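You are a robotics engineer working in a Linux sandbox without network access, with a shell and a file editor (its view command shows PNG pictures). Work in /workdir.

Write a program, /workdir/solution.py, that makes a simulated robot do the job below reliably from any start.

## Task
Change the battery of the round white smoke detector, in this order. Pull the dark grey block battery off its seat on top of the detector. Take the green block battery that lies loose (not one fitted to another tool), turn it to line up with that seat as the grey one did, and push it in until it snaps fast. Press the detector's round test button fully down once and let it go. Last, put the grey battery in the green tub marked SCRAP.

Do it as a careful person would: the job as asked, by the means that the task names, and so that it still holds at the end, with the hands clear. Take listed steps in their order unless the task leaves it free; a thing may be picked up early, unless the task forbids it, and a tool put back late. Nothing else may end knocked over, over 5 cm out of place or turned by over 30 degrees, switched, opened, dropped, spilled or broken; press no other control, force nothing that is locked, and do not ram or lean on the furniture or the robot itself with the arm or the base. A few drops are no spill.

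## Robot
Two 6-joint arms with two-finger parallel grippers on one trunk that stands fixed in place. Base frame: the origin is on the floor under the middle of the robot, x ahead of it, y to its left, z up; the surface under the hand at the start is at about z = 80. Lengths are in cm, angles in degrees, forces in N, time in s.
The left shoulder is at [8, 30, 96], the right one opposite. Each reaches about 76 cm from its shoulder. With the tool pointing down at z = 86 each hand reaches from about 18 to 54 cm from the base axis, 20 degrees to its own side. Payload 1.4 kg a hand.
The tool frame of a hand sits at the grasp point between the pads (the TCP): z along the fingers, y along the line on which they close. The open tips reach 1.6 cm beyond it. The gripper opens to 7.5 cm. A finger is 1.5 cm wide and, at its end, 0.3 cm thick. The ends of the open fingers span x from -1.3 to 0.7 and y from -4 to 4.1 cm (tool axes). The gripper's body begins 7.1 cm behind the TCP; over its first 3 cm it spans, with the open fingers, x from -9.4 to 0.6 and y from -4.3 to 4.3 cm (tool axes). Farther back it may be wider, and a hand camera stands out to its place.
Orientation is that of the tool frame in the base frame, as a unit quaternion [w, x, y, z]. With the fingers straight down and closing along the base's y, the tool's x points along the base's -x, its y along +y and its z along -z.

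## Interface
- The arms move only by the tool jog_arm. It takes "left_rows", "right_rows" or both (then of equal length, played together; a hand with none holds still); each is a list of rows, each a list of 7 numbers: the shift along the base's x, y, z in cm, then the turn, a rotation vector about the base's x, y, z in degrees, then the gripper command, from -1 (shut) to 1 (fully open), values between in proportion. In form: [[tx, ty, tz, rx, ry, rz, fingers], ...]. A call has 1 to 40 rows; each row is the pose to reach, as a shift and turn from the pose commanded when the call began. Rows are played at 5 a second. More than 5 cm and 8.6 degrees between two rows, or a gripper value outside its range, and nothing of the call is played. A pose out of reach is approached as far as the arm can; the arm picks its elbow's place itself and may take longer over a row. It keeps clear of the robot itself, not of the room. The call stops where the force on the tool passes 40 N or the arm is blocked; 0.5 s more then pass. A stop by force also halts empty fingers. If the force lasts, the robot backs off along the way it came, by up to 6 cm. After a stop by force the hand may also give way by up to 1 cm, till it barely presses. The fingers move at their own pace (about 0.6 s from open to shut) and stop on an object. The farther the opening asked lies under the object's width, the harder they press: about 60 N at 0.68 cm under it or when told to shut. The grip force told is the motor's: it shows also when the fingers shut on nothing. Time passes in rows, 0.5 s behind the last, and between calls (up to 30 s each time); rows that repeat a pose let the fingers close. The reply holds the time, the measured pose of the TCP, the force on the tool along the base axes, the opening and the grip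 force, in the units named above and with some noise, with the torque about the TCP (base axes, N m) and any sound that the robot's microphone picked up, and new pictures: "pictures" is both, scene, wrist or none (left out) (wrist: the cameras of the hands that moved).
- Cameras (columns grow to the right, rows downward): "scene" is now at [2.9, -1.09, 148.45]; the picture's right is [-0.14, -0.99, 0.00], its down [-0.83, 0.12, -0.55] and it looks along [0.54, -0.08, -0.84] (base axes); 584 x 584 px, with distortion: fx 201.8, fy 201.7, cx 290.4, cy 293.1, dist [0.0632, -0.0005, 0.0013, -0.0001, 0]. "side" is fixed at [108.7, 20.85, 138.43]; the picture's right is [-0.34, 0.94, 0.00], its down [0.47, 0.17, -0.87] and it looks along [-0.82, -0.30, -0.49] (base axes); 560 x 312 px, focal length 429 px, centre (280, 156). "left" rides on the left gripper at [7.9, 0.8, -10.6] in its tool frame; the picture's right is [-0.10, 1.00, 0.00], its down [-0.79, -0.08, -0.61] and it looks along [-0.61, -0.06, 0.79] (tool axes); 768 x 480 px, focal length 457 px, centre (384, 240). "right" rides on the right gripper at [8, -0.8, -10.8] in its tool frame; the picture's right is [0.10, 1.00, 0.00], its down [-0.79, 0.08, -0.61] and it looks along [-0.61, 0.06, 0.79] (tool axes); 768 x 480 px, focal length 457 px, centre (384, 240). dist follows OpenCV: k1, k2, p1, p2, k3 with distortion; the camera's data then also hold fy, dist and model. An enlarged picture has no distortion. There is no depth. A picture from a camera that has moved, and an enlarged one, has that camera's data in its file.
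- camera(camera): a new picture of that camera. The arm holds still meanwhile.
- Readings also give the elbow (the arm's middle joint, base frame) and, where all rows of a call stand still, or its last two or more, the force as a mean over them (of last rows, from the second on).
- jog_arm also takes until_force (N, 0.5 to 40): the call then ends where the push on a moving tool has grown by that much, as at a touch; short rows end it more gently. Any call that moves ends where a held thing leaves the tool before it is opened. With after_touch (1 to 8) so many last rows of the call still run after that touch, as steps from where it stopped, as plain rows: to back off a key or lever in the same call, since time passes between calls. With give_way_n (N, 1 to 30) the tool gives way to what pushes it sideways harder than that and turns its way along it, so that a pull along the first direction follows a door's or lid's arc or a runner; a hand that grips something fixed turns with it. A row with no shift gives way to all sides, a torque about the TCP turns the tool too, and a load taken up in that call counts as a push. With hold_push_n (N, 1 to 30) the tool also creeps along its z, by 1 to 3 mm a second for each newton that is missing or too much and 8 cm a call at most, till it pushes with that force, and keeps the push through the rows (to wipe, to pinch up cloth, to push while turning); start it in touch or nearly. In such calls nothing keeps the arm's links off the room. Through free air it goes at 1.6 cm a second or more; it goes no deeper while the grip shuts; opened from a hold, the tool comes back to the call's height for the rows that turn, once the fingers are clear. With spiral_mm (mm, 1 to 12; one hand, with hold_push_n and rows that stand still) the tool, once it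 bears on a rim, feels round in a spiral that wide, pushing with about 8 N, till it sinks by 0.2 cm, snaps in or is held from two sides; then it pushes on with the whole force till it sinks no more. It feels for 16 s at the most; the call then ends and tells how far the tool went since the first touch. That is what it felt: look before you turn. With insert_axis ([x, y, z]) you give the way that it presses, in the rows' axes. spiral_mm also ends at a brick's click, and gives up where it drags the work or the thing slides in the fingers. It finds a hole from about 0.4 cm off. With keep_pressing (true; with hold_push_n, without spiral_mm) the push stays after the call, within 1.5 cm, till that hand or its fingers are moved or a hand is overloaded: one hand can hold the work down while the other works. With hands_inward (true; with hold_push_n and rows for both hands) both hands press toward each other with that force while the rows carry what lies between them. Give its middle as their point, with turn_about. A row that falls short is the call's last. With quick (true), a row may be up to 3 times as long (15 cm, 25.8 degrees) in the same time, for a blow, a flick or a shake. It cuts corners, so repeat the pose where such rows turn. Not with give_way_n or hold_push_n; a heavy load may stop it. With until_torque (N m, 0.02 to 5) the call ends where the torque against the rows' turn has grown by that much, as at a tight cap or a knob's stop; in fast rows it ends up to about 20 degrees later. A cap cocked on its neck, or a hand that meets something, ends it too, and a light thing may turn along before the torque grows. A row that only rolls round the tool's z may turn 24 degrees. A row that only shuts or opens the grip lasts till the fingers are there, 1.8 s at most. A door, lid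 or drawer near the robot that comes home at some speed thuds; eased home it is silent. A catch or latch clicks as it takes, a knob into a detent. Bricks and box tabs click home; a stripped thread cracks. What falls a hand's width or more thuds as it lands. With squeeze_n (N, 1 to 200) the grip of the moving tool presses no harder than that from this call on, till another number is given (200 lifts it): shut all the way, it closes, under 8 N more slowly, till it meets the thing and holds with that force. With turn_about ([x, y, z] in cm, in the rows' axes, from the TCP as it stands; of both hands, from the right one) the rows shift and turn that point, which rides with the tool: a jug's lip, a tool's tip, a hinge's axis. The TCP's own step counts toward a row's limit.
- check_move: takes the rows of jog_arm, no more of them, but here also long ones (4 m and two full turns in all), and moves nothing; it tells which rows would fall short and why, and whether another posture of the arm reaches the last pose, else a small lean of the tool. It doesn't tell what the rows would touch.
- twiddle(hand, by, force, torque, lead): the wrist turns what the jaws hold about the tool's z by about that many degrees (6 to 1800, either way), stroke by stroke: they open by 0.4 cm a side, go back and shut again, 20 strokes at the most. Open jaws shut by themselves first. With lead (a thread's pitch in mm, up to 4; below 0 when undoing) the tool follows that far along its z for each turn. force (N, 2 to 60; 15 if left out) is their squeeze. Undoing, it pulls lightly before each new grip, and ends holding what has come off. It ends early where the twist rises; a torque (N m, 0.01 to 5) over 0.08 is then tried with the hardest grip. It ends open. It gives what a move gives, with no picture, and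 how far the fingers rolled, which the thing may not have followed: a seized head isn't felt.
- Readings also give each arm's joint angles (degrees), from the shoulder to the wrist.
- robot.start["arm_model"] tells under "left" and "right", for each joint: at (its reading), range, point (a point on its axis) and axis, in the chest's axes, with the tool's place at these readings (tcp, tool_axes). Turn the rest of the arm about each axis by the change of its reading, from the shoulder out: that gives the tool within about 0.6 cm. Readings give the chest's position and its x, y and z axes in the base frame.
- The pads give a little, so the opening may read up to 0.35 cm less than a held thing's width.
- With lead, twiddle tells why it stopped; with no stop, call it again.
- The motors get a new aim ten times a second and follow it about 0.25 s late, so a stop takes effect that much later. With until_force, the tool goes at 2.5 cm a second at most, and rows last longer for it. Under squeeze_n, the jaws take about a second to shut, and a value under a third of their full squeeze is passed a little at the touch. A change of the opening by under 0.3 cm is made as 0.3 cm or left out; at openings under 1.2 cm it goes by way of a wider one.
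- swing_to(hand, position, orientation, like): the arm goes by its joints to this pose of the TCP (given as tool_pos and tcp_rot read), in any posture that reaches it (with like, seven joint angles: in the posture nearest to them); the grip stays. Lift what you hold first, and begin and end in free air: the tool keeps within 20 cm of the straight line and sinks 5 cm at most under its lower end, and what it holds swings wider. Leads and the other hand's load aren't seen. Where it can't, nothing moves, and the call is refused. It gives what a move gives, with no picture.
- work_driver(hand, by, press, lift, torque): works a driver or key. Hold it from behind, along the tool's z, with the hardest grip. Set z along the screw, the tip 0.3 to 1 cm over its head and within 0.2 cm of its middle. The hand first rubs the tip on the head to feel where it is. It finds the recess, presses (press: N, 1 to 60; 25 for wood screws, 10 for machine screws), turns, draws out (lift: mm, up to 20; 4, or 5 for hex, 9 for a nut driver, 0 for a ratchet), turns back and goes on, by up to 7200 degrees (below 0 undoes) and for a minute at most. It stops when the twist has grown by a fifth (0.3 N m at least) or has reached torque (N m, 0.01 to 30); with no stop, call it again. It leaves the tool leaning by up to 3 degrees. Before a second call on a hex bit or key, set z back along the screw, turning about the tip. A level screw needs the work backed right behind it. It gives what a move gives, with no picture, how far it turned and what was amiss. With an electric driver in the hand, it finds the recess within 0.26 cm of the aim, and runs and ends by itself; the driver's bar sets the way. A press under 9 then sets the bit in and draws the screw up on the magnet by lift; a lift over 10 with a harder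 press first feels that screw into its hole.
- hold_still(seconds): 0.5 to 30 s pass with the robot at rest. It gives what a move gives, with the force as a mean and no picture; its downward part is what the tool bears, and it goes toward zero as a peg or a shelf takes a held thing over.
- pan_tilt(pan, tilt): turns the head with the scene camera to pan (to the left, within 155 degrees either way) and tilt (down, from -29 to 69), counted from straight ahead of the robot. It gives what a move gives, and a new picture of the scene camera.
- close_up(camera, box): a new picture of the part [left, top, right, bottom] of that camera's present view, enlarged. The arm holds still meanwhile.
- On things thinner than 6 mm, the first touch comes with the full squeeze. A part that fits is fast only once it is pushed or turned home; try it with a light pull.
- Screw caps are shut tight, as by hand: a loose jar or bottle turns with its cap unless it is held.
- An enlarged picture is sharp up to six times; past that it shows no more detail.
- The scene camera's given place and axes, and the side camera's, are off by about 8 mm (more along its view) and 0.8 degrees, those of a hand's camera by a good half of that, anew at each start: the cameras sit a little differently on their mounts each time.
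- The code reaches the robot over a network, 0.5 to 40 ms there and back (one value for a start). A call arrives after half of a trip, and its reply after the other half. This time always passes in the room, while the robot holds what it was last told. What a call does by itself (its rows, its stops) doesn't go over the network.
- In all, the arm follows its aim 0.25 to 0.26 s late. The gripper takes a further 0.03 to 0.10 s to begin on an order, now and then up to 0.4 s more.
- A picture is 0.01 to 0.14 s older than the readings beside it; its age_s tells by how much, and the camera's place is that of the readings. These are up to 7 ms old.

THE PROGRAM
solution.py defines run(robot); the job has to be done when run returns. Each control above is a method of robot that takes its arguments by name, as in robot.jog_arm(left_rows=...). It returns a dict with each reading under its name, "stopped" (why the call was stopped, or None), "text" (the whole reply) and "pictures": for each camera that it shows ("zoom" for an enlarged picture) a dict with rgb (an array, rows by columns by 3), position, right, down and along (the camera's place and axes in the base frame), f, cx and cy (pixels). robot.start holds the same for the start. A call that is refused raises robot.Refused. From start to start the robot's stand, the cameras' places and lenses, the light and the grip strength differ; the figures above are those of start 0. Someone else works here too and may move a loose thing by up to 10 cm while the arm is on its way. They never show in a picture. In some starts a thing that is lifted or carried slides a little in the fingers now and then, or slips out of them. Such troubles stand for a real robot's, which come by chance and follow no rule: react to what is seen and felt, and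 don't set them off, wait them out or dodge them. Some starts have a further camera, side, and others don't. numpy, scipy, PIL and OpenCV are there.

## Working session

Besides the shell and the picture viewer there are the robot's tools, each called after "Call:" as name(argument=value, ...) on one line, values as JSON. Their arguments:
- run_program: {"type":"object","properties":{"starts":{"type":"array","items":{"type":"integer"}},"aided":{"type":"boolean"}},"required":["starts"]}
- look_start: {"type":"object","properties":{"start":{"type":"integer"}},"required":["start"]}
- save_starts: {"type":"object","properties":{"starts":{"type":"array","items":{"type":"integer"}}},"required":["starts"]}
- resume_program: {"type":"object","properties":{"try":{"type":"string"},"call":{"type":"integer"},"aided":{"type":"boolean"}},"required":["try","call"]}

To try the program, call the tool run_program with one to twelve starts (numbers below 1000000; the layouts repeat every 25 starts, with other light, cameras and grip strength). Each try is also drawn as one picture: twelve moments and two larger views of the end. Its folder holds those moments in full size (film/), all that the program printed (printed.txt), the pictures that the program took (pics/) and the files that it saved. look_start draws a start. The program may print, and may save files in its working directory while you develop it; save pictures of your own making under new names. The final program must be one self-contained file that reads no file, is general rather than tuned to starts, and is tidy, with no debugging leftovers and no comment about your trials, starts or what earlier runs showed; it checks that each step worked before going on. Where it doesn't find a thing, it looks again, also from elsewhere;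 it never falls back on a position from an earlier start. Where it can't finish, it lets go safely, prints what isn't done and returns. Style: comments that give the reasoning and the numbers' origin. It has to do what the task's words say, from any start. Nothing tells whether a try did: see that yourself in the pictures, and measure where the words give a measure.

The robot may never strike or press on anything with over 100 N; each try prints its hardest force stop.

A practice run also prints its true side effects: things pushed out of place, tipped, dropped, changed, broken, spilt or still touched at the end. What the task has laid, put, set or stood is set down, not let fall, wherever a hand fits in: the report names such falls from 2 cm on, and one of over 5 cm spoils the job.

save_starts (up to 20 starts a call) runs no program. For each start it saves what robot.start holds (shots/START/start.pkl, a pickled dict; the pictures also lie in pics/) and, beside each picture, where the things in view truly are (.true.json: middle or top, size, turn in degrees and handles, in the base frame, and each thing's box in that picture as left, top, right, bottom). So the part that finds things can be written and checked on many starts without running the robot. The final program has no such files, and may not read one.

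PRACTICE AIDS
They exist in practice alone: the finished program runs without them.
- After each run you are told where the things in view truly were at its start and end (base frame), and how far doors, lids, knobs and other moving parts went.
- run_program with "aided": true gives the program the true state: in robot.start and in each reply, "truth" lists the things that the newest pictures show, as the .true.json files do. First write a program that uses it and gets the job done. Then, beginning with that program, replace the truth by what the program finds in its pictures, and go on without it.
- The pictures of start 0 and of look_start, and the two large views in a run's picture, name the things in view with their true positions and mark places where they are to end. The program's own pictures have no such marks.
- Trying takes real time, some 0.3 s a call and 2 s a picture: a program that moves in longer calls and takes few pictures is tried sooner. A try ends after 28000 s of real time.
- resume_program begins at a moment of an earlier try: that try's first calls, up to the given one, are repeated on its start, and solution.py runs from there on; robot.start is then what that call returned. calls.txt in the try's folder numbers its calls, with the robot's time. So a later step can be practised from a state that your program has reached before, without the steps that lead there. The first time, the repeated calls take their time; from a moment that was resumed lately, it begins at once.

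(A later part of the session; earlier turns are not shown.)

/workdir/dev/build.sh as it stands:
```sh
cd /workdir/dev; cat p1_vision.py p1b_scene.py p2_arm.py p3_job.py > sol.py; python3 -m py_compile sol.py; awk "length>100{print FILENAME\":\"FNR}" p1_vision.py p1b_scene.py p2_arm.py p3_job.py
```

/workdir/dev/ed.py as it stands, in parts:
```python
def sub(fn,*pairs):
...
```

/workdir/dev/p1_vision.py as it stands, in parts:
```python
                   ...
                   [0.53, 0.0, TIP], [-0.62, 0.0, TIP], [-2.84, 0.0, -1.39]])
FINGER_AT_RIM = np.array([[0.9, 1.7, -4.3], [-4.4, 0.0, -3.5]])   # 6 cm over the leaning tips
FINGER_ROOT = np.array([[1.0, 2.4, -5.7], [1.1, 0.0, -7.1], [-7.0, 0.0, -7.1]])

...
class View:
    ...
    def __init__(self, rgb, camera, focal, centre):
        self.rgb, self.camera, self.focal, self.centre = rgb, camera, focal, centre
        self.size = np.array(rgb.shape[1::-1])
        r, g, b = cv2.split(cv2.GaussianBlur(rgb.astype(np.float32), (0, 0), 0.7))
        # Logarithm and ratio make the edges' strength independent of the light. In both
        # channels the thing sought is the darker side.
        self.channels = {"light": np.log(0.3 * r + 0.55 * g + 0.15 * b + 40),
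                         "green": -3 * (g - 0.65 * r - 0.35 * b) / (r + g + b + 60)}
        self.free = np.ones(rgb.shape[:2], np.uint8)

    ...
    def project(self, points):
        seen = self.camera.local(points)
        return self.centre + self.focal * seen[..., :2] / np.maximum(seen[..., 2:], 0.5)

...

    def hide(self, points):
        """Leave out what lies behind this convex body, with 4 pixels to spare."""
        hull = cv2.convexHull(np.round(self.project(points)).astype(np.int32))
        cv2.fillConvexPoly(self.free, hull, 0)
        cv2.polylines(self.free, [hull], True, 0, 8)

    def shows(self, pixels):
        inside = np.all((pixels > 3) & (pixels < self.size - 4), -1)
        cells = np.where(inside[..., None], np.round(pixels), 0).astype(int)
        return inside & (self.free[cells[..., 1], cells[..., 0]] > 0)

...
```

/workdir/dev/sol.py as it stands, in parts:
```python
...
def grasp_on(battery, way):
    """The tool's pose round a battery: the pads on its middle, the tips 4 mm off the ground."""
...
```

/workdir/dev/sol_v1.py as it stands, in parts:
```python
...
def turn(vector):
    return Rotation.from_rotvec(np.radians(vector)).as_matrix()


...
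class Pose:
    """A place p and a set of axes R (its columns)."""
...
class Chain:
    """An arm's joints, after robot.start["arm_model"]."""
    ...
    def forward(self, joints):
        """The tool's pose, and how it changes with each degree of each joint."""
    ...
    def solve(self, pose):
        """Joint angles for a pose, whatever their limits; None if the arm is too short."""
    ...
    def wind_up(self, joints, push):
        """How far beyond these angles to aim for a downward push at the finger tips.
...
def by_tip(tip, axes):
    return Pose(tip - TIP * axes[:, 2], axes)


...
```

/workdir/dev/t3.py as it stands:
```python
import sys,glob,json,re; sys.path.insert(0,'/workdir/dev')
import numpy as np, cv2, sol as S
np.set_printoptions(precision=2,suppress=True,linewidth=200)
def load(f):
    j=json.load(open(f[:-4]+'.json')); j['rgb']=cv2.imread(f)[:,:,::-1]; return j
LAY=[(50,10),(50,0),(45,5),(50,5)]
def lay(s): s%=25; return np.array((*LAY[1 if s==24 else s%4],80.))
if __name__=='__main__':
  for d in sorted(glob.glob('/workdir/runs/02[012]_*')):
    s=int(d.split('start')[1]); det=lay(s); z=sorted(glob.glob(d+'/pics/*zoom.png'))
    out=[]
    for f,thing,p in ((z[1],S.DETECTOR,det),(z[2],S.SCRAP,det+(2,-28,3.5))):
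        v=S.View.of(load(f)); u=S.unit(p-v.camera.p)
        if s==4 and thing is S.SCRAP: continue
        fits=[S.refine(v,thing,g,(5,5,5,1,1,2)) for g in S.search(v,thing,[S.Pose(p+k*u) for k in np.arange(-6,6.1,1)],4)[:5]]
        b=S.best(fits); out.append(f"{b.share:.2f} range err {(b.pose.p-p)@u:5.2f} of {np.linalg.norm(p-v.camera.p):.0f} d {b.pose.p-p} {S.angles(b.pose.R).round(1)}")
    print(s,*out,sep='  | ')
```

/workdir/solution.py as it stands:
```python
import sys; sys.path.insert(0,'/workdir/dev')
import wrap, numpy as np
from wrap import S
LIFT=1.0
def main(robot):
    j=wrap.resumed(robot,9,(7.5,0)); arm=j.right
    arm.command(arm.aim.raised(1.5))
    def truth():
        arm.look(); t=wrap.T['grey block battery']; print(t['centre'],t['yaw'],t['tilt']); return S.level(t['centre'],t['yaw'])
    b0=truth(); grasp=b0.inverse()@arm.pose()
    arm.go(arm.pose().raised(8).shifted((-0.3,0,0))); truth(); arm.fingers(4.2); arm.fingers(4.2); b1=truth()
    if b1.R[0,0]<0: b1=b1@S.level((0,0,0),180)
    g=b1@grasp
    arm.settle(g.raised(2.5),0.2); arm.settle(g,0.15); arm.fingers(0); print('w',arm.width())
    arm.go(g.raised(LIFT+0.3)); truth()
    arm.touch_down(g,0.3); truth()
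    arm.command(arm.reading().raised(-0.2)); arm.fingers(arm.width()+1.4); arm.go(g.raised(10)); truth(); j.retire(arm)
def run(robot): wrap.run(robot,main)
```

Call:
resume_program(try="023_start9", call=120, aided=true)

```text
start 9: the program ran to its end; ended at 175 s after 30 calls; force stops 0; side effects: old cell was dropped, not set down; grey block battery was let fall 5 cm into its place; picture: runs/026_start9/film.png
truly, at the start (base frame, cm): smoke detector middle [50.0, 0.0, 81.5], turned 0.0 degrees; smoke detector test button middle [50.0, -2.2, 83.4], slid to -0.0 (shut 0.0, open 0.4); grey block battery middle [50.0, 2.0, 83.9], turned 0.0 degrees; green offcut tub middle [52.0, -28.0, 83.5], turned -90.0 degrees; pipe offcut middle [49.2, -31.0, 81.1], turned -81.0 degrees; pipe offcut middle [49.2, -24.0, 81.1], turned -90.0 degrees; pipe offcut middle [52.2, -30.9, 81.1], turned -63.0 degrees; pipe offcut middle [52.2, -23.9, 81.1], turned -72.0 degrees; pipe offcut middle [55.2, -23.9, 81.1], turned -54.0 degrees; green block battery middle [50.0, 13.0, 80.8], turned 0.0 degrees; fixing batten middle [68.0, 27.0, 82.2], turned -90.0 degrees; skirting sample middle [67.5, -26.0, 85.9], turned -90.0 degrees; oak moulding middle [67.0, -49.0, 84.0], turned -90.0 degrees; stud offcut middle [68.0, 2.0, 83.1], turned -90.0 degrees; fluted dowel middle [81.0, -30.0, 85.2], slid to 0.0 (shut 0.0, open 2.5); dowel joint block middle [81.0, -30.0, 82.0], turned -90.0 degrees
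truly, at the end (base frame, cm): smoke detector middle [49.8, 0.0, 81.5], turned 0.0 degrees; smoke detector test button middle [49.8, -2.2, 83.4], slid to -0.0 (shut 0.0, open 0.4); grey block battery middle [55.0, -28.9, 81.2], turned -9.0 degrees; green offcut tub middle [52.1, -27.9, 83.5], turned -90.0 degrees; pipe offcut middle [49.3, -30.9, 81.2], turned -80.0 degrees; pipe offcut middle [51.6, -31.3, 81.2], turned -70.0 degrees; pipe offcut middle [49.3, -23.9, 81.2], turned -90.0 degrees; pipe offcut middle [52.3, -23.8, 81.2], turned -72.0 degrees; pipe offcut middle [55.3, -23.7, 81.2], turned -54.0 degrees; oak moulding middle [67.0, -49.0, 84.0], turned -90.0 degrees; skirting sample middle [67.5, -26.0, 85.9], turned -90.0 degrees; fixing batten middle [68.0, 27.0, 82.2], turned -90.0 degrees
truly, parts that move: smoke detector test button slides from 0 (shut) to 4 (open) mm: -0 at the start, -0 to 4 on the way, -0 at the end; fluted dowel slides from 0 (shut) to 25 (open) mm: 0 at the start, 0 to 0 on the way, 0 at the end
[55.5, -28.8, 81.3] -2.0 2
[54.9, -28.8, 87.6] -2.0 2
[54.9, -28.7, 81.2] -8.0 0
w 2.51
[54.3, -28.9, 81.3] -9.0 2
[55.0, -28.8, 81.3] -9.0 1
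[55.0, -28.9, 81.2] -9.0 0
```

```bash
cd /workdir; sed -i 's/^LIFT=1.0/LIFT=4.0/; s/raised(8).shifted/raised(10).shifted/' solution.py
```

```text
(no output)
```

Call:
resume_program(try="023_start9", call=120, aided=true)

```text
start 9: the program ran to its end; ended at 177 s after 31 calls; force stops 0; side effects: old cell was dropped, not set down; grey block battery was let fall 7 cm into its place; picture: runs/027_start9/film.png
truly, at the start (base frame, cm): smoke detector middle [50.0, 0.0, 81.5], turned 0.0 degrees; smoke detector test button middle [50.0, -2.2, 83.4], slid to -0.0 (shut 0.0, open 0.4); grey block battery middle [50.0, 2.0, 83.9], turned 0.0 degrees; green offcut tub middle [52.0, -28.0, 83.5], turned -90.0 degrees; pipe offcut middle [49.2, -31.0, 81.1], turned -81.0 degrees; pipe offcut middle [49.2, -24.0, 81.1], turned -90.0 degrees; pipe offcut middle [52.2, -30.9, 81.1], turned -63.0 degrees; pipe offcut middle [52.2, -23.9, 81.1], turned -72.0 degrees; pipe offcut middle [55.2, -23.9, 81.1], turned -54.0 degrees; green block battery middle [50.0, 13.0, 80.8], turned 0.0 degrees; fixing batten middle [68.0, 27.0, 82.2], turned -90.0 degrees; skirting sample middle [67.5, -26.0, 85.9], turned -90.0 degrees; oak moulding middle [67.0, -49.0, 84.0], turned -90.0 degrees; stud offcut middle [68.0, 2.0, 83.1], turned -90.0 degrees; fluted dowel middle [81.0, -30.0, 85.2], slid to 0.0 (shut 0.0, open 2.5); dowel joint block middle [81.0, -30.0, 82.0], turned -90.0 degrees
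truly, at the end (base frame, cm): smoke detector middle [49.8, 0.0, 81.5], turned 0.0 degrees; smoke detector test button middle [49.8, -2.2, 83.4], slid to -0.0 (shut 0.0, open 0.4); grey block battery middle [55.1, -29.1, 81.2], turned -5.0 degrees; green offcut tub middle [52.2, -28.0, 83.5], turned -90.0 degrees; pipe offcut middle [47.6, -31.3, 81.2], turned -80.0 degrees; pipe offcut middle [51.4, -31.4, 81.2], turned -60.0 degrees; pipe offcut middle [49.3, -24.0, 81.2], turned -90.0 degrees; pipe offcut middle [52.3, -23.9, 81.2], turned -72.0 degrees; pipe offcut middle [55.2, -23.9, 81.2], turned -54.0 degrees; left screw head middle [68.0, 37.0, 86.6], turned to -0.0 degrees (shut 0.0, open 360.0); left screw middle [68.0, 37.0, 85.3], slid to -0.0 (shut 0.0, open 2.2); oak moulding middle [67.0, -49.0, 84.0], turned -90.0 degrees; skirting sample middle [67.5, -26.0, 85.9], turned -90.0 degrees; fixing batten middle [68.0, 27.0, 82.2], turned -90.0 degrees
truly, parts that move: smoke detector test button slides from 0 (shut) to 4 (open) mm: -0 at the start, -0 to -0 on the way, -0 at the end; fluted dowel slides from 0 (shut) to 25 (open) mm: 0 at the start, 0 to 0 on the way, 0 at the end; left screw head turns from 0 (shut) to 360 (open) degrees: -0 at the start, -0 to -0 on the way, -0 at the end; left screw slides from 0 (shut) to 22 (open) mm: -0 at the start, -0 to -0 on the way, -0 at the end
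[55.5, -28.8, 81.3] -2.0 2
[54.9, -28.8, 89.6] -2.0 2
[55.0, -28.8, 81.2] -4.0 0
w 2.51
[54.3, -28.8, 83.3] -5.0 2
[55.0, -28.9, 81.3] -5.0 1
[55.1, -29.1, 81.2] -5.0 0
```

```bash
cd /workdir; sed -i 's/^LIFT=4.0/LIFT=10.0/' solution.py
```

```text
(no output)
```

Call:
resume_program(try="023_start9", call=120, aided=true)

```text
start 9: the program ran to its end; ended at 177 s after 29 calls; force stops 0; side effects: old cell was dropped, not set down; grey block battery was let fall 8 cm into its place; picture: runs/028_start9/film.png
truly, at the start (base frame, cm): smoke detector middle [50.0, 0.0, 81.5], turned 0.0 degrees; smoke detector test button middle [50.0, -2.2, 83.4], slid to -0.0 (shut 0.0, open 0.4); grey block battery middle [50.0, 2.0, 83.9], turned 0.0 degrees; green offcut tub middle [52.0, -28.0, 83.5], turned -90.0 degrees; pipe offcut middle [49.2, -31.0, 81.1], turned -81.0 degrees; pipe offcut middle [49.2, -24.0, 81.1], turned -90.0 degrees; pipe offcut middle [52.2, -30.9, 81.1], turned -63.0 degrees; pipe offcut middle [52.2, -23.9, 81.1], turned -72.0 degrees; pipe offcut middle [55.2, -23.9, 81.1], turned -54.0 degrees; green block battery middle [50.0, 13.0, 80.8], turned 0.0 degrees; fixing batten middle [68.0, 27.0, 82.2], turned -90.0 degrees; skirting sample middle [67.5, -26.0, 85.9], turned -90.0 degrees; oak moulding middle [67.0, -49.0, 84.0], turned -90.0 degrees; stud offcut middle [68.0, 2.0, 83.1], turned -90.0 degrees; fluted dowel middle [81.0, -30.0, 85.2], slid to 0.0 (shut 0.0, open 2.5); dowel joint block middle [81.0, -30.0, 82.0], turned -90.0 degrees
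truly, at the end (base frame, cm): smoke detector middle [49.8, 0.0, 81.5], turned 0.0 degrees; smoke detector test button middle [49.8, -2.2, 83.4], slid to -0.0 (shut 0.0, open 0.4); grey block battery middle [55.0, -29.1, 81.2], turned -3.0 degrees; green offcut tub middle [52.2, -27.8, 83.5], turned -90.0 degrees; pipe offcut middle [49.0, -30.9, 81.1], turned -75.0 degrees; pipe offcut middle [51.0, -31.5, 81.1], turned -69.0 degrees; pipe offcut middle [49.3, -23.8, 81.2], turned -90.0 degrees; pipe offcut middle [52.3, -23.8, 81.2], turned -72.0 degrees; pipe offcut middle [55.2, -23.7, 81.2], turned -54.0 degrees; left screw head middle [68.0, 37.0, 86.6], turned to -0.0 degrees (shut 0.0, open 360.0); left screw middle [68.0, 37.0, 85.3], slid to -0.0 (shut 0.0, open 2.2); oak moulding middle [67.0, -49.0, 84.0], turned -90.0 degrees; skirting sample middle [67.5, -26.0, 85.9], turned -90.0 degrees; fixing batten middle [68.0, 27.0, 82.2], turned -90.0 degrees
truly, parts that move: smoke detector test button slides from 0 (shut) to 4 (open) mm: -0 at the start, -0 to -0 on the way, -0 at the end; fluted dowel slides from 0 (shut) to 25 (open) mm: 0 at the start, 0 to 0 on the way, 0 at the end; left screw head turns from 0 (shut) to 360 (open) degrees: -0 at the start, -0 to -0 on the way, -0 at the end; left screw slides from 0 (shut) to 22 (open) mm: -0 at the start, -0 to -0 on the way, -0 at the end
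[55.5, -28.8, 81.3] -2.0 2
[54.9, -28.8, 89.7] -2.0 2
[54.9, -28.8, 81.2] -3.0 0
w 2.53
[54.2, -28.8, 89.3] -2.0 3
[54.9, -28.9, 81.3] -3.0 1
[55.0, -29.1, 81.2] -3.0 0
```

```bash
cd /workdir; cp solution.py dev/exp_drop.py; cat > solution.py <<'EOF'
def run(robot):
    print(robot.hold_still(seconds=1)["text"][:600])
EOF
```

```text
(no output)
```

Call:
resume_program(try="023_start10", call=144, aided=true)

```text
start 10: the program ran to its end; ended at 174 s after 1 calls; force stops 0; side effects: old cell was dropped, not set down; grey block battery was let fall 8 cm into its place; picture: runs/029_start10/film.png
truly, at the start (base frame, cm): smoke detector middle [45.0, 5.0, 81.5], turned 0.0 degrees; smoke detector test button middle [45.0, 2.8, 83.4], slid to -0.0 (shut 0.0, open 0.4); grey block battery middle [45.0, 7.0, 83.9], turned 0.0 degrees; green offcut tub middle [47.0, -23.0, 83.5], turned -90.0 degrees; green block battery middle [45.0, 18.0, 80.8], turned 0.0 degrees; pipe offcut middle [44.2, -26.0, 81.1], turned -81.0 degrees; pipe offcut middle [47.2, -25.9, 81.1], turned -63.0 degrees; pipe offcut middle [44.2, -19.0, 81.1], turned -90.0 degrees; pipe offcut middle [47.2, -18.9, 81.1], turned -72.0 degrees; pipe offcut middle [50.2, -18.9, 81.1], turned -54.0 degrees; fixing batten middle [63.0, 32.0, 82.2], turned -90.0 degrees; stud offcut middle [63.0, 7.0, 83.1], turned -90.0 degrees; skirting sample middle [62.5, -21.0, 85.9], turned -90.0 degrees; oak moulding middle [62.0, -44.0, 84.0], turned -90.0 degrees; claw hammer middle [75.8, 26.3, 81.6], turned -90.0 degrees; drill driver chuck middle [78.7, 41.0, 100.7], turned to -0.0 degrees (shut 0.0, open 360.0)
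truly, at the end (base frame, cm): smoke detector middle [45.0, 5.1, 81.5], turned 1.0 degrees; smoke detector test button middle [45.0, 2.9, 83.4], slid to -0.0 (shut 0.0, open 0.4); grey block battery middle [45.4, -15.4, 81.2], turned 3.0 degrees; green offcut tub middle [47.0, -23.0, 83.5], turned -90.0 degrees; pipe offcut middle [47.2, -19.4, 81.1], turned -72.0 degrees; pipe offcut middle [45.1, -20.3, 81.1], turned -91.0 degrees; pipe offcut middle [50.2, -18.9, 81.2], turned -54.0 degrees; pipe offcut middle [47.2, -25.9, 81.2], turned -63.0 degrees; pipe offcut middle [44.2, -26.0, 81.2], turned -81.0 degrees; skirting sample middle [62.5, -21.0, 85.9], turned -90.0 degrees; green block battery middle [45.0, 7.1, 83.9], turned 0.0 degrees; proud nail middle [63.0, 7.0, 87.3], slid to 0.0 (shut 0.0, open 1.6); stud offcut middle [63.0, 7.0, 83.1], turned -90.0 degrees; fluted dowel middle [76.0, -25.0, 85.2], slid to 0.0 (shut 0.0, open 2.5); dowel joint block middle [76.0, -25.0, 82.0], turned -90.0 degrees; oak moulding middle [62.0, -44.0, 84.0], turned -90.0 degrees
truly, parts that move: smoke detector test button slides from 0 (shut) to 4 (open) mm: -0 at the start, -0 to -0 on the way, -0 at the end; drill driver chuck turns from 0 (shut) to 360 (open) degrees: -0 at the start, -0 to -0 on the way, -0 at the end; proud nail slides from 0 (shut) to 16 (open) mm: 0 at the start, 0 to 0 on the way, 0 at the end; fluted dowel slides from 0 (shut) to 25 (open) mm: 0 at the start, 0 to 0 on the way, 0 at the end
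clock: 174.2
left_tool_pos: [33.0, 39.27, 100.37]
left_tcp_rot: [0.073, -0.088, 0.993, -0.019]
left_contact_force: [-0.8, 0.6, -0.5]
left_mean force: [-0.3, -0.24, -0.29]
left_moment: [0.04, 0.0, 0.0]
left_width: 7.44
left_finger_force: 0.1
left_joint angles: [-20.0, 5.6, 0.0, 92.5, 74.3, 85.8, -9.7]
left_elbow: [10.28, 31.6, 122.31]
right_tool_pos: [46.2, -17.1, 91.4]
right_tcp_rot: [0.195, 0.002, 0.979, 0.057]
right_contact_force: [0.3, 0.7, 0.2]
right_mean force: [-0.28, 0.11, 0.05]
right_moment: [-0.04, -0.02, 0.0]
right_width: 0.0
right_finger_force: 40.2
right_joint angles: [16.1, 21.9,
```

```bash
cd /workdir
cd dev; cat > t7.py <<'EOF'
from t3 import *
import pickle
s0=pickle.load(open('/workdir/shots/4/start.pkl','rb'))
chest=S.Pose(s0["chest position"], np.transpose(s0["chest axes"])); ch=S.Chain(s0['arm_model']['right'],chest)
print(ch.range.T)
for name,det,off,tw in (('s4',(48.9,9.93,80),(-2.19,1.64,1.11),(1.7,-6.3,1.6)),('s0',(50,10,80),(0,0,0),(0,0,0)),('s10',(45.44,5.59,80),(1.19,-1.03,-1.8),(-5.5,2.7,-.4)),('s1',(50,0,80),(0,0,0),(0,0,0))):
  for az,yaw in ((72,-5),(60,-5),(85,5),(50,-15)):
   for lean in (45,):
    pin=S.by_tip(np.array([-3.3,-.5,3.2]),S.turn(lean*S.turn(az*S.UP)@-S.LEFT)@S.turn(yaw*S.UP)@S.DOWN)
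    p=S.Pose(det)@pin; r=S.Pose(p.p-off,S.turn(np.array(tw,float)).T@p.R)
    q=ch.solve(r); w=ch.wind_up(q,16); d=ch.forward(q+w)[0]-ch.forward(q)[0]
    print(name,az,yaw,q.round(0),'wind',w.round(1),'d',d.round(1),np.linalg.norm(d[:3]).round(1),np.linalg.norm(d[3:]).round(1))
EOF
python3 t7.py; grep -h "push r \[1" ../runs/02[0-3]_*/log.txt | cut -c1-160; grep -n "STRETCH\|PIN_FORCE" sol_v1.py
```

```text
[[-148.  -88.   10.  -88.    2. -118.]
 [ 173.  118.  175.   88.  178.  118.]]
s4 72 -5 [30. 52. 75. 21. 61. 47.] wind [ 0.   6.1  3.7  8.2  9.  -2.7] d [ -4.4  -5.2  -9.3 -16.5   9.8  -1.2] 11.5 19.2
s4 60 -5 [33. 47. 83. 13. 71. 48.] wind [ 0.   6.1  3.9 10.6  6.7 -2.5] d [ -5.6  -5.9  -9.4 -16.8  12.8  -0.8] 12.4 21.1
s4 85 5 [29. 61. 57. 37. 53. 36.] wind [ 0.   6.   3.4  4.8 10.8 -2.8] d [ -2.9  -4.5  -9.1 -15.8   5.8  -1. ] 10.6 16.9
s4 50 -15 [35. 44. 89.  9. 79. 57.] wind [ 0.   6.2  4.1 12.2  5.2 -2.4] d [ -6.5  -6.4  -9.6 -17.3  14.8  -0.2] 13.3 22.8
s0 72 -5 [33. 48. 82. 12. 64. 47.] wind [ 0.   6.1  3.9 10.4  8.  -2.8] d [ -5.   -5.7  -9.8 -17.4  11.7  -1.4] 12.4 21.0
s0 60 -5 [36. 44. 89.  5. 73. 47.] wind [ 0.   6.2  4.1 12.7  5.7 -2.6] d [ -6.2  -6.4 -10.1 -18.1  14.6  -0.8] 13.5 23.2
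s0 85 5 [31. 56. 67. 27. 55. 36.] wind [ 0.   6.1  3.6  7.   9.9 -2.8] d [ -3.5  -5.   -9.4 -16.5   7.8  -1.5] 11.2 18.3
s0 50 -15 [38. 41. 95.  0. 81. 56.] wind [ 0.   6.2  4.2 14.3  4.2 -2.6] d [ -6.9  -7.  -10.5 -18.9  16.3  -0. ] 14.4 25.0
s10 72 -5 [ 32.  33. 109.  -6.  61.  49.] wind [ 0.   5.4  3.8 11.8  7.8 -3. ] d [ -4.8  -5.4  -8.9 -17.3  12.2  -2. ] 11.5 21.3
s10 60 -5 [ 35.  29. 115. -12.  71.  49.] wind [ 0.   5.4  4.  14.3  5.6 -2.9] d [ -6.1  -6.3  -9.5 -18.3  15.1  -1.1] 12.9 23.7
s10 85 5 [31. 38. 99.  7. 52. 37.] wind [ 0.   5.3  3.5  8.4  9.8 -3. ] d [ -3.5  -4.7  -8.4 -16.4   8.3  -2.3] 10.2 18.5
s10 50 -15 [ 38.  26. 120. -16.  79.  58.] wind [ 0.   5.5  4.1 16.   4.1 -2.9] d [ -6.8  -6.9 -10.  -19.4  16.7  -0.2] 13.9 25.6
s1 72 -5 [22. 40. 96. 12. 57. 37.] wind [ 0.   5.4  3.4  7.8  9.3 -2.8] d [ -4.5  -4.3  -7.9 -14.6  10.6  -1.6] 10.1 18.1
s1 60 -5 [ 24.  34. 105.   2.  66.  38.] wind [ 0.   5.4  3.7 10.8  7.1 -2.6] d [ -5.9  -4.8  -8.2 -14.6  14.2  -1.3] 11.2 20.4
s1 85 5 [21. 47. 82. 28. 51. 25.] wind [ 0.   5.3  3.1  4.1 10.9 -2.8] d [ -2.9  -3.9  -7.6 -14.3   6.2  -1. ] 9.1 15.6
s1 50 -15 [ 26.  32. 111.  -5.  74.  48.] wind [ 0.   5.4  3.9 12.8  5.6 -2.6] d [ -6.9  -5.3  -8.7 -15.1  16.5  -0.8] 12.3 22.4
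[23 t28]    push r [18.0] [45.58 -3.18 83.7 ] err [-0.21 -0.17 -0.62 -1.05  0.68 -0.35] F [0.5, 1.4, 17.0] w 0.0
[30 t32]    push r [18.0] [39.81  4.4  83.86] err [-0.28 -0.22 -0.5  -0.91  0.64 -0.24] F [-0.8, 0.2, 16.6] w 0.0
[26 t30]    push r [18.0] [45.07 -0.69 83.9 ] err [-0.23 -0.22 -0.52 -1.08  0.4  -0.21] F [-0.9, 0.1, 16.9] w 0.0
[24 t29]    push r [18.0] [44.39  7.97 83.85] err [-0.35 -0.07 -0.58 -0.6   0.57  0.16] F [0.6, 0.3, 13.0] w 0.0
[26 t30]    push r [18.0] [41.54  3.58 83.81] err [-0.41 -0.12 -0.59 -0.75  1.14  0.05] F [1.3, -0.1, 14.7] w 0.0
[23 t28]    push r [18.0] [45.04  2.25 83.81] err [-0.07 -0.27 -0.66 -0.94  0.6  -0.37] F [-0.5, 0.6, 12.4] w 0.0
[23 t28]    push r [18.0] [44.52  8.01 83.91] err [-0.15 -0.21 -0.54 -0.93  0.42 -0.29] F [-1.6, 0.0, 13.4] w 0.0
[26 t31]    push r [18.0] [46.68  4.   84.01] err [-0.16 -0.29 -0.53 -0.83  0.27 -0.26] F [1.8, 2.1, 13.7] w 0.0
[23 t27]    push r [18.0] [46.37  4.85 84.04] err [-0.07 -0.26 -0.41 -0.94  0.29 -0.33] F [-3.1, -1.2, 15.7] w 0.0
[23 t27]    push r [18.0] [46.6   7.49 83.97] err [-0.23 -0.21 -0.45 -0.72  0.88 -0.24] F [3.0, 1.6, 14.8] w 0.0
[23 t26]    push r [18.0] [45.28 -3.52 83.81] err [-0.29 -0.09 -0.52 -0.6   1.02 -0.04] F [-1.5, -0.3, 15.3] w 0.0
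[22 t29]    push r [16.0] [41.86  3.05 83.75] err [-0.38 -0.1  -0.61 -1.01  1.01  0.07] F [1.3, 0.7, 14.8] w 0.0
[21 t28]    push r [16.0] [46.38  4.68 84.05] err [-0.1  -0.25 -0.39 -0.84  0.29 -0.33] F [-2.4, 0.6, 15.6] w 0.0
[21 t27]    push r [16.0] [45.36 -3.46 83.87] err [-0.2  -0.21 -0.49 -0.71  0.7  -0.18] F [4.1, 0.8, 13.7] w 0.0
406:STRETCH = 11.0        # an arm that is 12 cm off its aim counts as blocked, and lets off
595:        wind *= STRETCH / max(stretch, STRETCH)
638:PIN_FORCE = 18.0      # on the detector while the battery is pulled; that comes off at about 9 N
941:        pin = roomiest(pins, lambda pin: arm.margin(self.where[DETECTOR] @ pin, PIN_FORCE))
948:        arm.push(anchor, PIN_FORCE)
```

```bash
cd /workdir/dev; cat > t7.py <<'EOF'
from t3 import *
import pickle
s0=pickle.load(open('/workdir/shots/4/start.pkl','rb'))
chest=S.Pose(s0["chest position"], np.transpose(s0["chest axes"])); ch=S.Chain(s0['arm_model']['left'],chest)
for det in LAY:
  for pitch in (15,25,35):
    r=S.grasp_on(S.Pose((*det,80))@S.SEAT,S.Way(1,1,pitch))
    q=ch.solve(r)
    if q is None: continue
    w=ch.wind_up(q,20); d=ch.forward(q+w)[0]-ch.forward(q)[0]
    print(det,pitch,q.round(0),'wind',w.round(1),'d',d.round(1),np.linalg.norm(d[:3]).round(1),np.linalg.norm(d[3:]).round(1))
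EOF
python3 t7.py; grep -h -B1 "push l \[2" ../runs/02[0-3]_*/log.txt | cut -c1-160 | grep -v "^--"; grep -h -A1 "heard: pop" ../runs/02[0-3]_*/log.txt | grep push | cut -c1-120
```

```text
(50, 10) 15 [22. 45. 70. 51. 96. 22.] wind [ 0.   6.5  3.9  2.5 -0.2 -0. ] d [-4.5  1.8 -6.4  4.8 12.  -0. ] 8.0 12.9
(50, 10) 25 [ 24.  36.  87.  34. 100.  22.] wind [ 0.   6.6  4.3  7.2 -1.6 -0. ] d [-6.9  2.6 -6.9  5.9 17.1 -0.4] 10.1 18.1
(50, 10) 35 [ 26.  30. 101.  17. 104.  21.] wind [ 0.   6.6  4.7 11.6 -2.9 -0. ] d [-8.9  3.4 -7.8  7.5 21.7 -1. ] 12.3 23.0
(50, 0) 15 [33. 61. 41. 65. 98. 32.] wind [ 0.   7.2  3.9  2.3 -0.3 -0. ] d [-3.9  2.4 -7.6  7.  11.4 -0. ] 8.9 13.4
(50, 0) 25 [ 35.  49.  65.  45. 104.  32.] wind [ 0.   7.2  4.4  6.5 -2.2 -0. ] d [-6.2  3.5 -8.   8.5 16.2 -0.5] 10.7 18.3
(50, 0) 35 [ 37.  41.  82.  28. 110.  31.] wind [ 0.   7.2  4.7 10.4 -4.1 -0. ] d [-8.   4.5 -8.8 10.2 20.2 -1.3] 12.7 22.7
(45, 5) 15 [31. 40. 79. 48. 98. 30.] wind [ 0.   6.2  3.8  2.4 -0.3 -0. ] d [-4.1  2.3 -5.9  6.1 10.8 -0. ] 7.5 12.4
(45, 5) 25 [ 33.  32.  93.  33. 103.  30.] wind [ 0.   6.2  4.2  6.7 -2.1 -0. ] d [-6.2  3.3 -6.3  7.5 15.5 -0.5] 9.4 17.2
(45, 5) 35 [ 35.  27. 105.  18. 109.  30.] wind [ 0.   6.2  4.5 10.6 -3.9 -0. ] d [-7.9  4.2 -7.1  9.3 19.6 -1.3] 11.4 21.7
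(50, 5) 15 [28. 51. 59. 56. 97. 27.] wind [ 0.   6.8  3.9  2.4 -0.2 -0. ] d [-4.3  2.2 -6.9  5.9 11.8 -0. ] 8.4 13.2
(50, 5) 25 [ 30.  42.  78.  39. 102.  27.] wind [ 0.   6.9  4.3  6.9 -1.9 -0. ] d [-6.5  3.1 -7.4  7.3 16.7 -0.4] 10.3 18.2
(50, 5) 35 [ 32.  35.  92.  22. 107.  27.] wind [ 0.   6.9  4.7 11.  -3.5 -0. ] d [-8.5  4.  -8.2  9.  21.  -1.2] 12.4 22.8
[77 t93] heard: snap
[77 t93]    push l [20.0] [48.77  0.86 84.39] err [-0.4   0.04 -0.59  0.38  0.81 -0.17] F [-2.9, 0.6, 18.0] w 2.52
[81 t94] heard: snap
[81 t94]    push l [20.0] [42.58  7.87 84.61] err [-0.39  0.1  -0.53  0.37  0.94 -0.03] F [-0.5, -0.9, 18.4] w 2.49
[73 t87] heard: snap
[73 t87]    push l [20.0] [48.02  2.89 84.63] err [-0.38  0.05 -0.67  0.26  0.83 -0.19] F [2.1, -2.8, 19.4] w 2.52
[70 t86] heard: snap
[70 t86]    push l [20.0] [47.43 11.71 84.82] err [-0.51 -0.06 -0.71  0.15  1.28 -0.07] F [0.2, 0.4, 17.4] w 2.49
[111 t124] heard: snap
[111 t124]    push l [21.0] [44.58  7.04 84.57] err [-0.36  0.25 -0.52  0.44  0.7   0.07] F [-2.1, 1.2, 18.4] w 2.52
[84 t98] heard: snap
[84 t98]    push l [21.0] [47.5   5.97 84.51] err [-0.36  0.04 -0.7   0.24  1.17 -0.07] F [1.4, -0.5, 18.1] w 2.52
[77 t89] heard: snap
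[77 t89]    push l [20.0] [47.49 11.38 84.83] err [-0.27  0.24 -0.54  0.44  0.81  0.09] F [-1.6, 1.1, 18.3] w 2.52
[88 t97]   MISS [ 0.03 -0.13  0.34 -0.25 -0.15  0.01]
[89 t101]    push l [21.0] [49.22  7.43 85.83] err [-0.82  0.22 -1.08  0.7   2.36 -0.45] F [-0.5, -0.7, 16.7] w 2.47
[118 t129] heard: snap
[118 t129]    push l [23.0] [49.21  7.52 85.9 ] err [-0.47  0.05 -0.92  0.29  1.54 -0.18] F [-0.2, 0.1, 18.8] w 2.47
[107 t116] heard: snap
[107 t116]    push l [23.0] [50.7  11.   84.66] err [-0.56  0.23 -0.46  0.44  1.62 -0.01] F [-2.1, 1.0, 19.8] w 2.51
[87 t100] heard: snap
[87 t100]    push l [20.0] [48.07  0.26 84.58] err [-0.29  0.15 -0.41  0.18  0.48 -0.31] F [2.1, -1.1, 18.9] w 2.51
[115 t134] heard: snap
[115 t134]    push l [20.0] [44.9   7.74 84.64] err [-0.33  0.2  -0.6   0.71  0.7  -0.11] F [0.3, -0.5, 17.6] w 2.52
[79 t94] heard: snap
[79 t94]    push l [20.0] [49.17  8.31 84.41] err [-0.34  0.04 -0.73  0.26  0.94 -0.21] F [-1.3, 0.7, 16.7] w 2.52
[81 t95] heard: snap
[81 t95]    push l [20.0] [48.11  0.07 84.68] err [-0.37  0.18 -0.57  0.83  0.82 -0.05] F [-5.0, 3.0, 17.9] w 2.51
[39 t47]    push l [np.int64(-6)] [50.45 -0.13 87.18] err [ 1.29 -0.88  2.05 -2.36 -3.54  0.02] F [8.1, -5.2, 0.1] w 2.5
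[41 t45]    push l [np.int64(-8)] [44.62  7.02 87.03] err [ 1.47 -0.87  2.02 -2.19 -3.97  0.07] F [0.0, -0.4, -2.4] w 2.
[34 t41]    push l [np.int64(-4)] [48.26  2.85 85.65] err [ 0.06 -0.11  0.41 -0.11 -0.23 -0.02] F [0.4, -0.8, -1.7] w 2.
[32 t39]    push l [np.int64(-4)] [48.08 11.63 85.3 ] err [ 0.11 -0.09  0.29 -0.03 -0.22  0.11] F [-3.7, 1.6, -3.0] w 2.
[34 t40]    push l [np.int64(-4)] [45.43  6.52 85.85] err [ 0.43 -0.33  0.62 -0.81 -1.28 -0.02] F [1.0, 1.1, -1.4] w 2.5
[36 t44]    push l [np.int64(-8)] [49.48  5.28 87.25] err [ 1.34 -0.68  1.93 -1.88 -3.57  0.2 ] F [8.3, -4.0, -1.2] w 2.
[38 t44]    push l [np.int64(-8)] [49.07 10.71 87.18] err [ 1.41 -0.6   1.89 -1.63 -3.75 -0.08] F [1.3, -0.5, -2.2] w 2.
[37 t44]    push l [np.int64(-8)] [51.84  6.59 87.66] err [ 1.86 -0.9   2.65 -2.58 -4.97  0.18] F [0.9, -0.2, -1.0] w 2.
[36 t42]    push l [np.int64(-8)] [51.37  7.33 87.9 ] err [ 1.85 -1.03  2.73 -2.9  -5.11  0.05] F [3.6, -1.8, -0.6] w 2.
[34 t41]    push l [np.int64(-4)] [50.92 10.7  85.86] err [ 0.68 -0.2   0.68 -0.73 -1.86  0.04] F [2.7, -1.1, -2.0] w 2.
[42 t48]    push l [np.int64(-6)] [49.86 -0.82 87.07] err [ 1.1  -0.6   1.68 -1.77 -3.19  0.17] F [2.8, -0.8, -1.0] w 2.
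[34 t44]    push l [-8] [46.61  5.58 87.45] err [ 1.48 -0.88  2.05 -2.56 -4.03  0.04] F [1.3, -0.6, -2.1] w 2.52
[32 t41]    push l [-10] [51.64  7.2  88.83] err [ 2.24 -1.15  3.64 -3.69 -6.81  0.15] F [-6.0, 3.4, -3.3] w 2.52
[38 t47]    push l [-8] [50.32 -0.86 88.09] err [ 1.35 -0.86  2.52 -2.54 -4.17 -0.01] F [1.2, -1.3, -1.8] w 2.49
```

```bash
cd /workdir/dev; cat > t8.py <<'EOF'
from t3 import *
fs=['/workdir/runs/024_start10/pics/174_right.png']+[sorted(glob.glob(f'/workdir/runs/{d}/pics/*right.png'))[-1] for d in ('022_start0','022_start3','022_start8','022_start11','023_start7','021_start2','022_start12')]
rows=[]
for f in fs:
    im=cv2.imread(f); r,g,b=cv2.split(cv2.GaussianBlur(im[:,:,::-1].astype(np.float32),(0,0),.7)); s=r+g+b+60
    gr=3*(g-.65*r-.35*b)/s; ye=3*(0.5*(r+g)-b)/s; 
    gb=3*(np.maximum(g,0.8*r)-b)/s
    ch=3*(np.maximum(np.maximum(r,g),b)-np.minimum(np.minimum(r,g),b))/s
    t=[cv2.resize(im,(480,300))]+[cv2.resize(cv2.applyColorMap(np.clip((x+.2)*255/1.0,0,255).astype(np.uint8),cv2.COLORMAP_VIRIDIS),(480,300)) for x in (np.abs(gr),gb,ch)]
    rows.append(np.hstack(t)[:200])
cv2.imwrite('/workdir/view/a.jpg',np.vstack(rows))
EOF
python3 t8.py
```

```text
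(no output)
```

View /workdir/view/a.jpg

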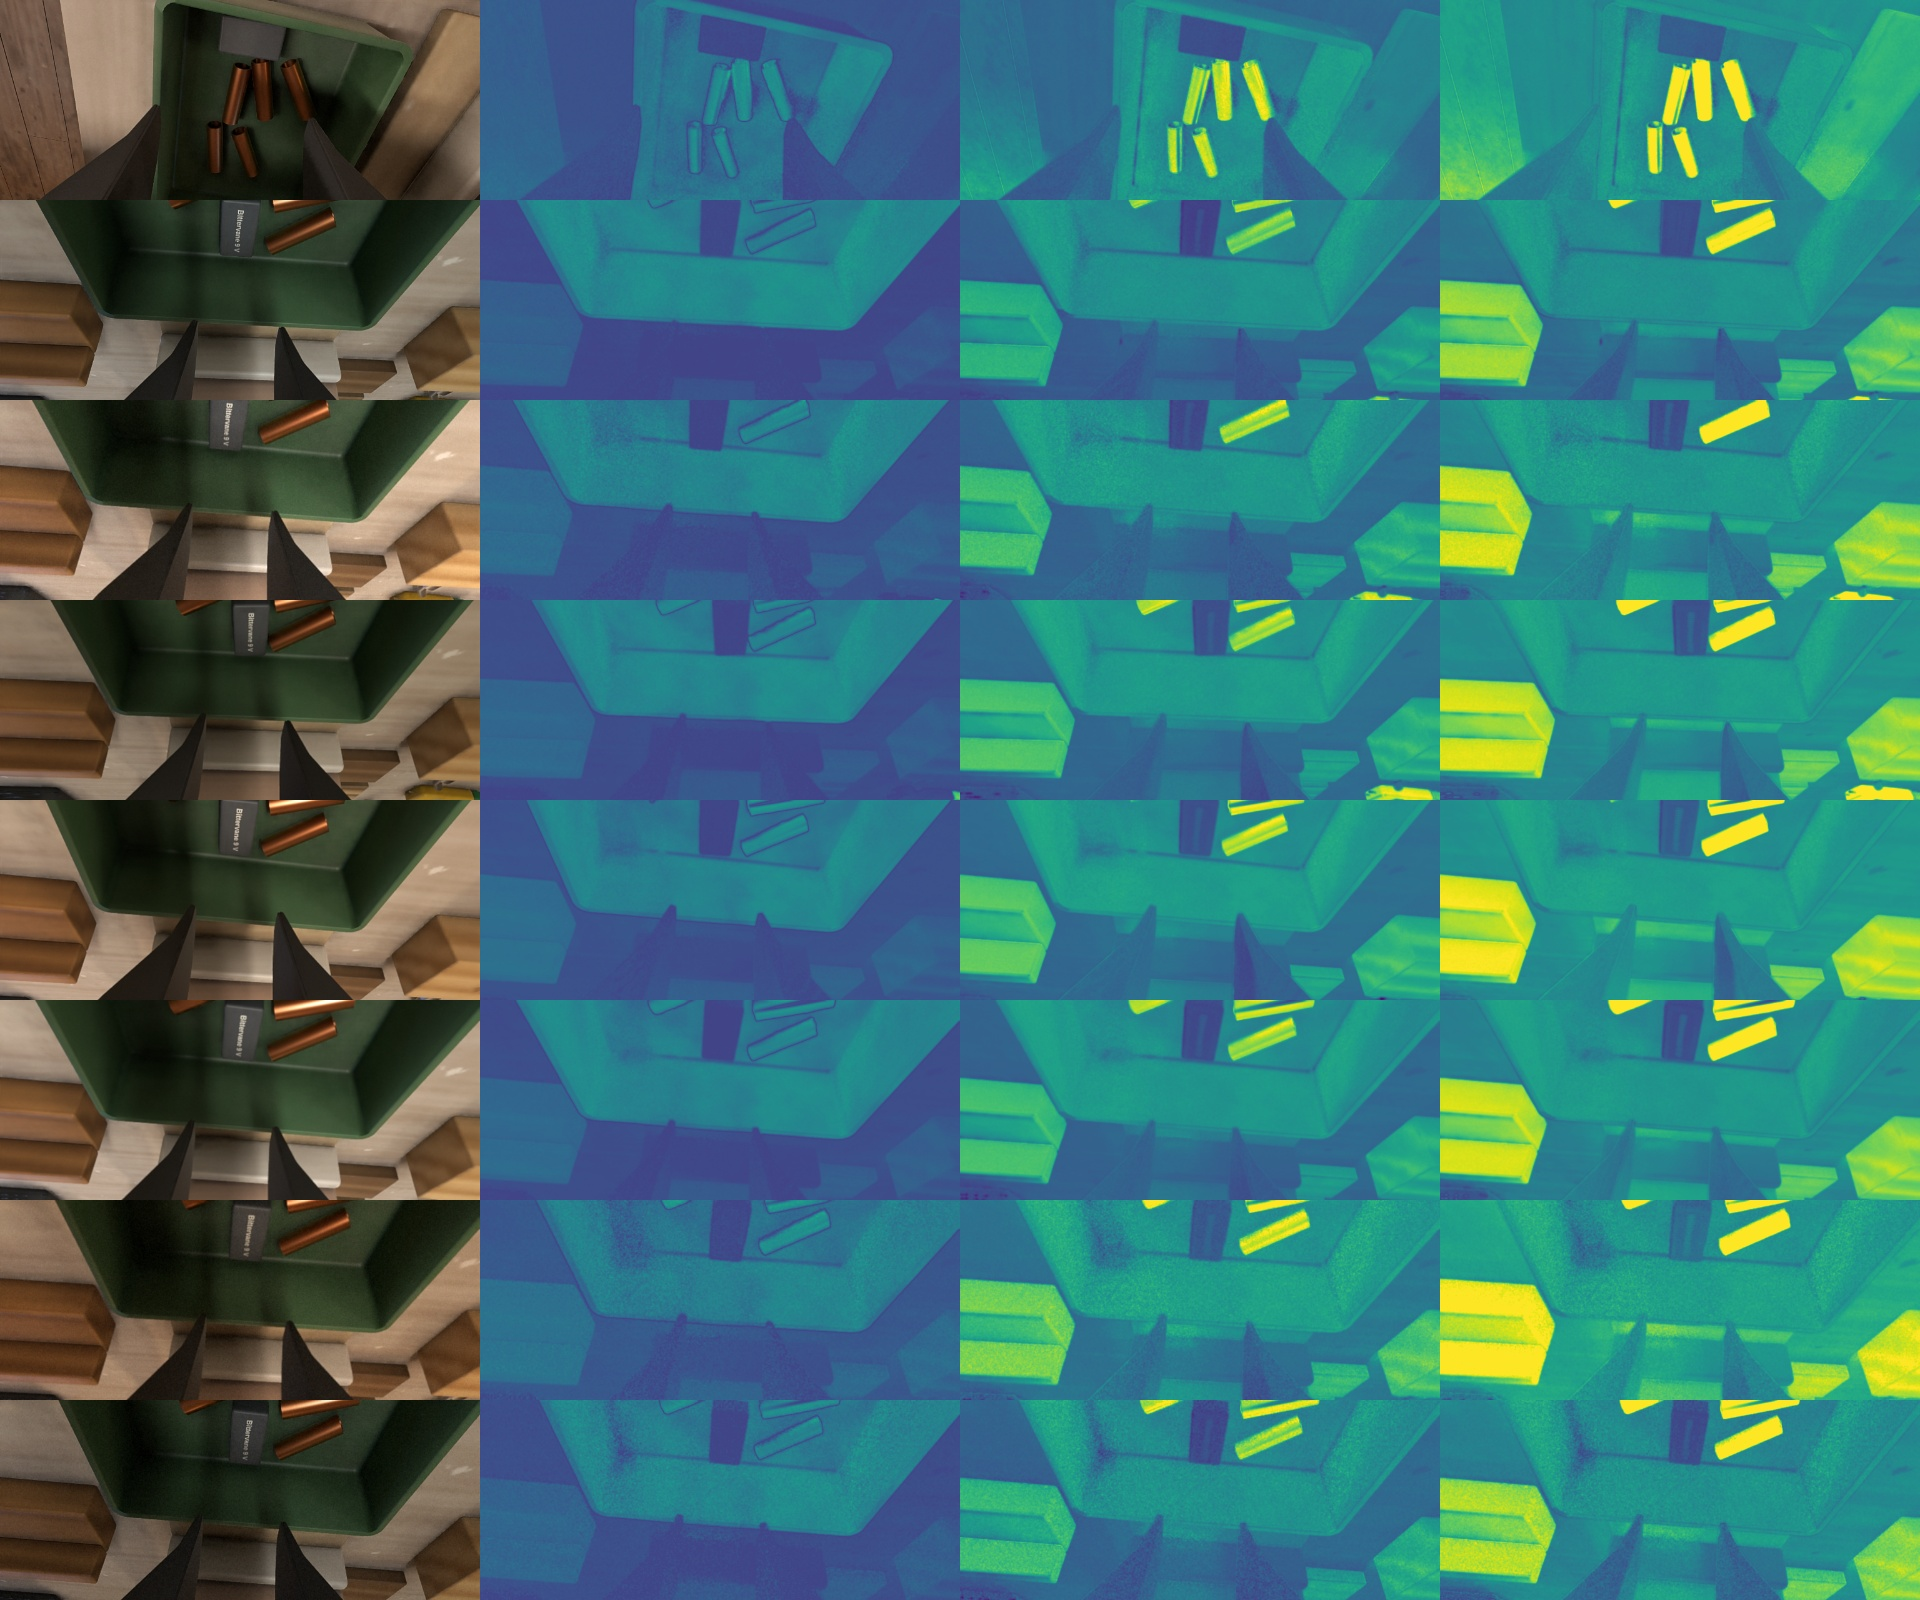

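```bash
cd /workdir/dev; python3 - <<'EOF'
from ed import sub
sub('p1_vision.py',
'''FINGER_AT_RIM = np.array([[0.9, 1.7, -4.3], [-4.4, 0.0, -3.5]])   # 6 cm over the leaning tips
''','',
'''        # Logarithm and ratio make the edges' strength independent of the light. In both
        # channels the thing sought is the darker side.
        self.channels = {"light": np.log(0.3 * r + 0.55 * g + 0.15 * b + 40),
                         "green": -3 * (g - 0.65 * r - 0.35 * b) / (r + g + b + 60)}
''','''        # Logarithm and ratios make the edges' strength independent of the light. In each
        # channel the thing sought is the darker side; "colour" sets grey off from green and copper.
        self.channels = {"light": np.log(0.3 * r + 0.55 * g + 0.15 * b + 40),
                         "green": -3 * (g - 0.65 * r - 0.35 * b) / (r + g + b + 60),
                         "colour": 5 * (np.maximum(g, 0.8 * r) - b) / (r + g + b + 60)}
''',
('''    def hide(self, points):''','''    def shows(self, pixels):'''),
'''    def hide(self, points, all_but=False):
        """Leave out what lies behind this convex body, or all but that; with 4 pixels to spare."""
        hull = cv2.convexHull(np.round(self.project(points)).astype(np.int32))
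        body = cv2.fillConvexPoly(np.zeros_like(self.free), hull, 1)
        self.free[body != all_but] = 0
        cv2.polylines(self.free, [hull], True, 0, 8)

''')
EOF
cat ed.py; grep -n "def shows" p1_vision.py
```

```text
def sub(fn,*pairs):
    s=open('/workdir/dev/'+fn).read()
    for a,b in zip(pairs[::2],pairs[1::2]):
        if isinstance(a,tuple):
            i=s.index(a[0]); j=s.index(a[1],i); s=s[:i]+b+s[j:]
        else:
            assert s.count(a)==1,(s.count(a),a); s=s.replace(a,b)
    open('/workdir/dev/'+fn,'w').write(s)
298:    def shows(self, pixels):
```

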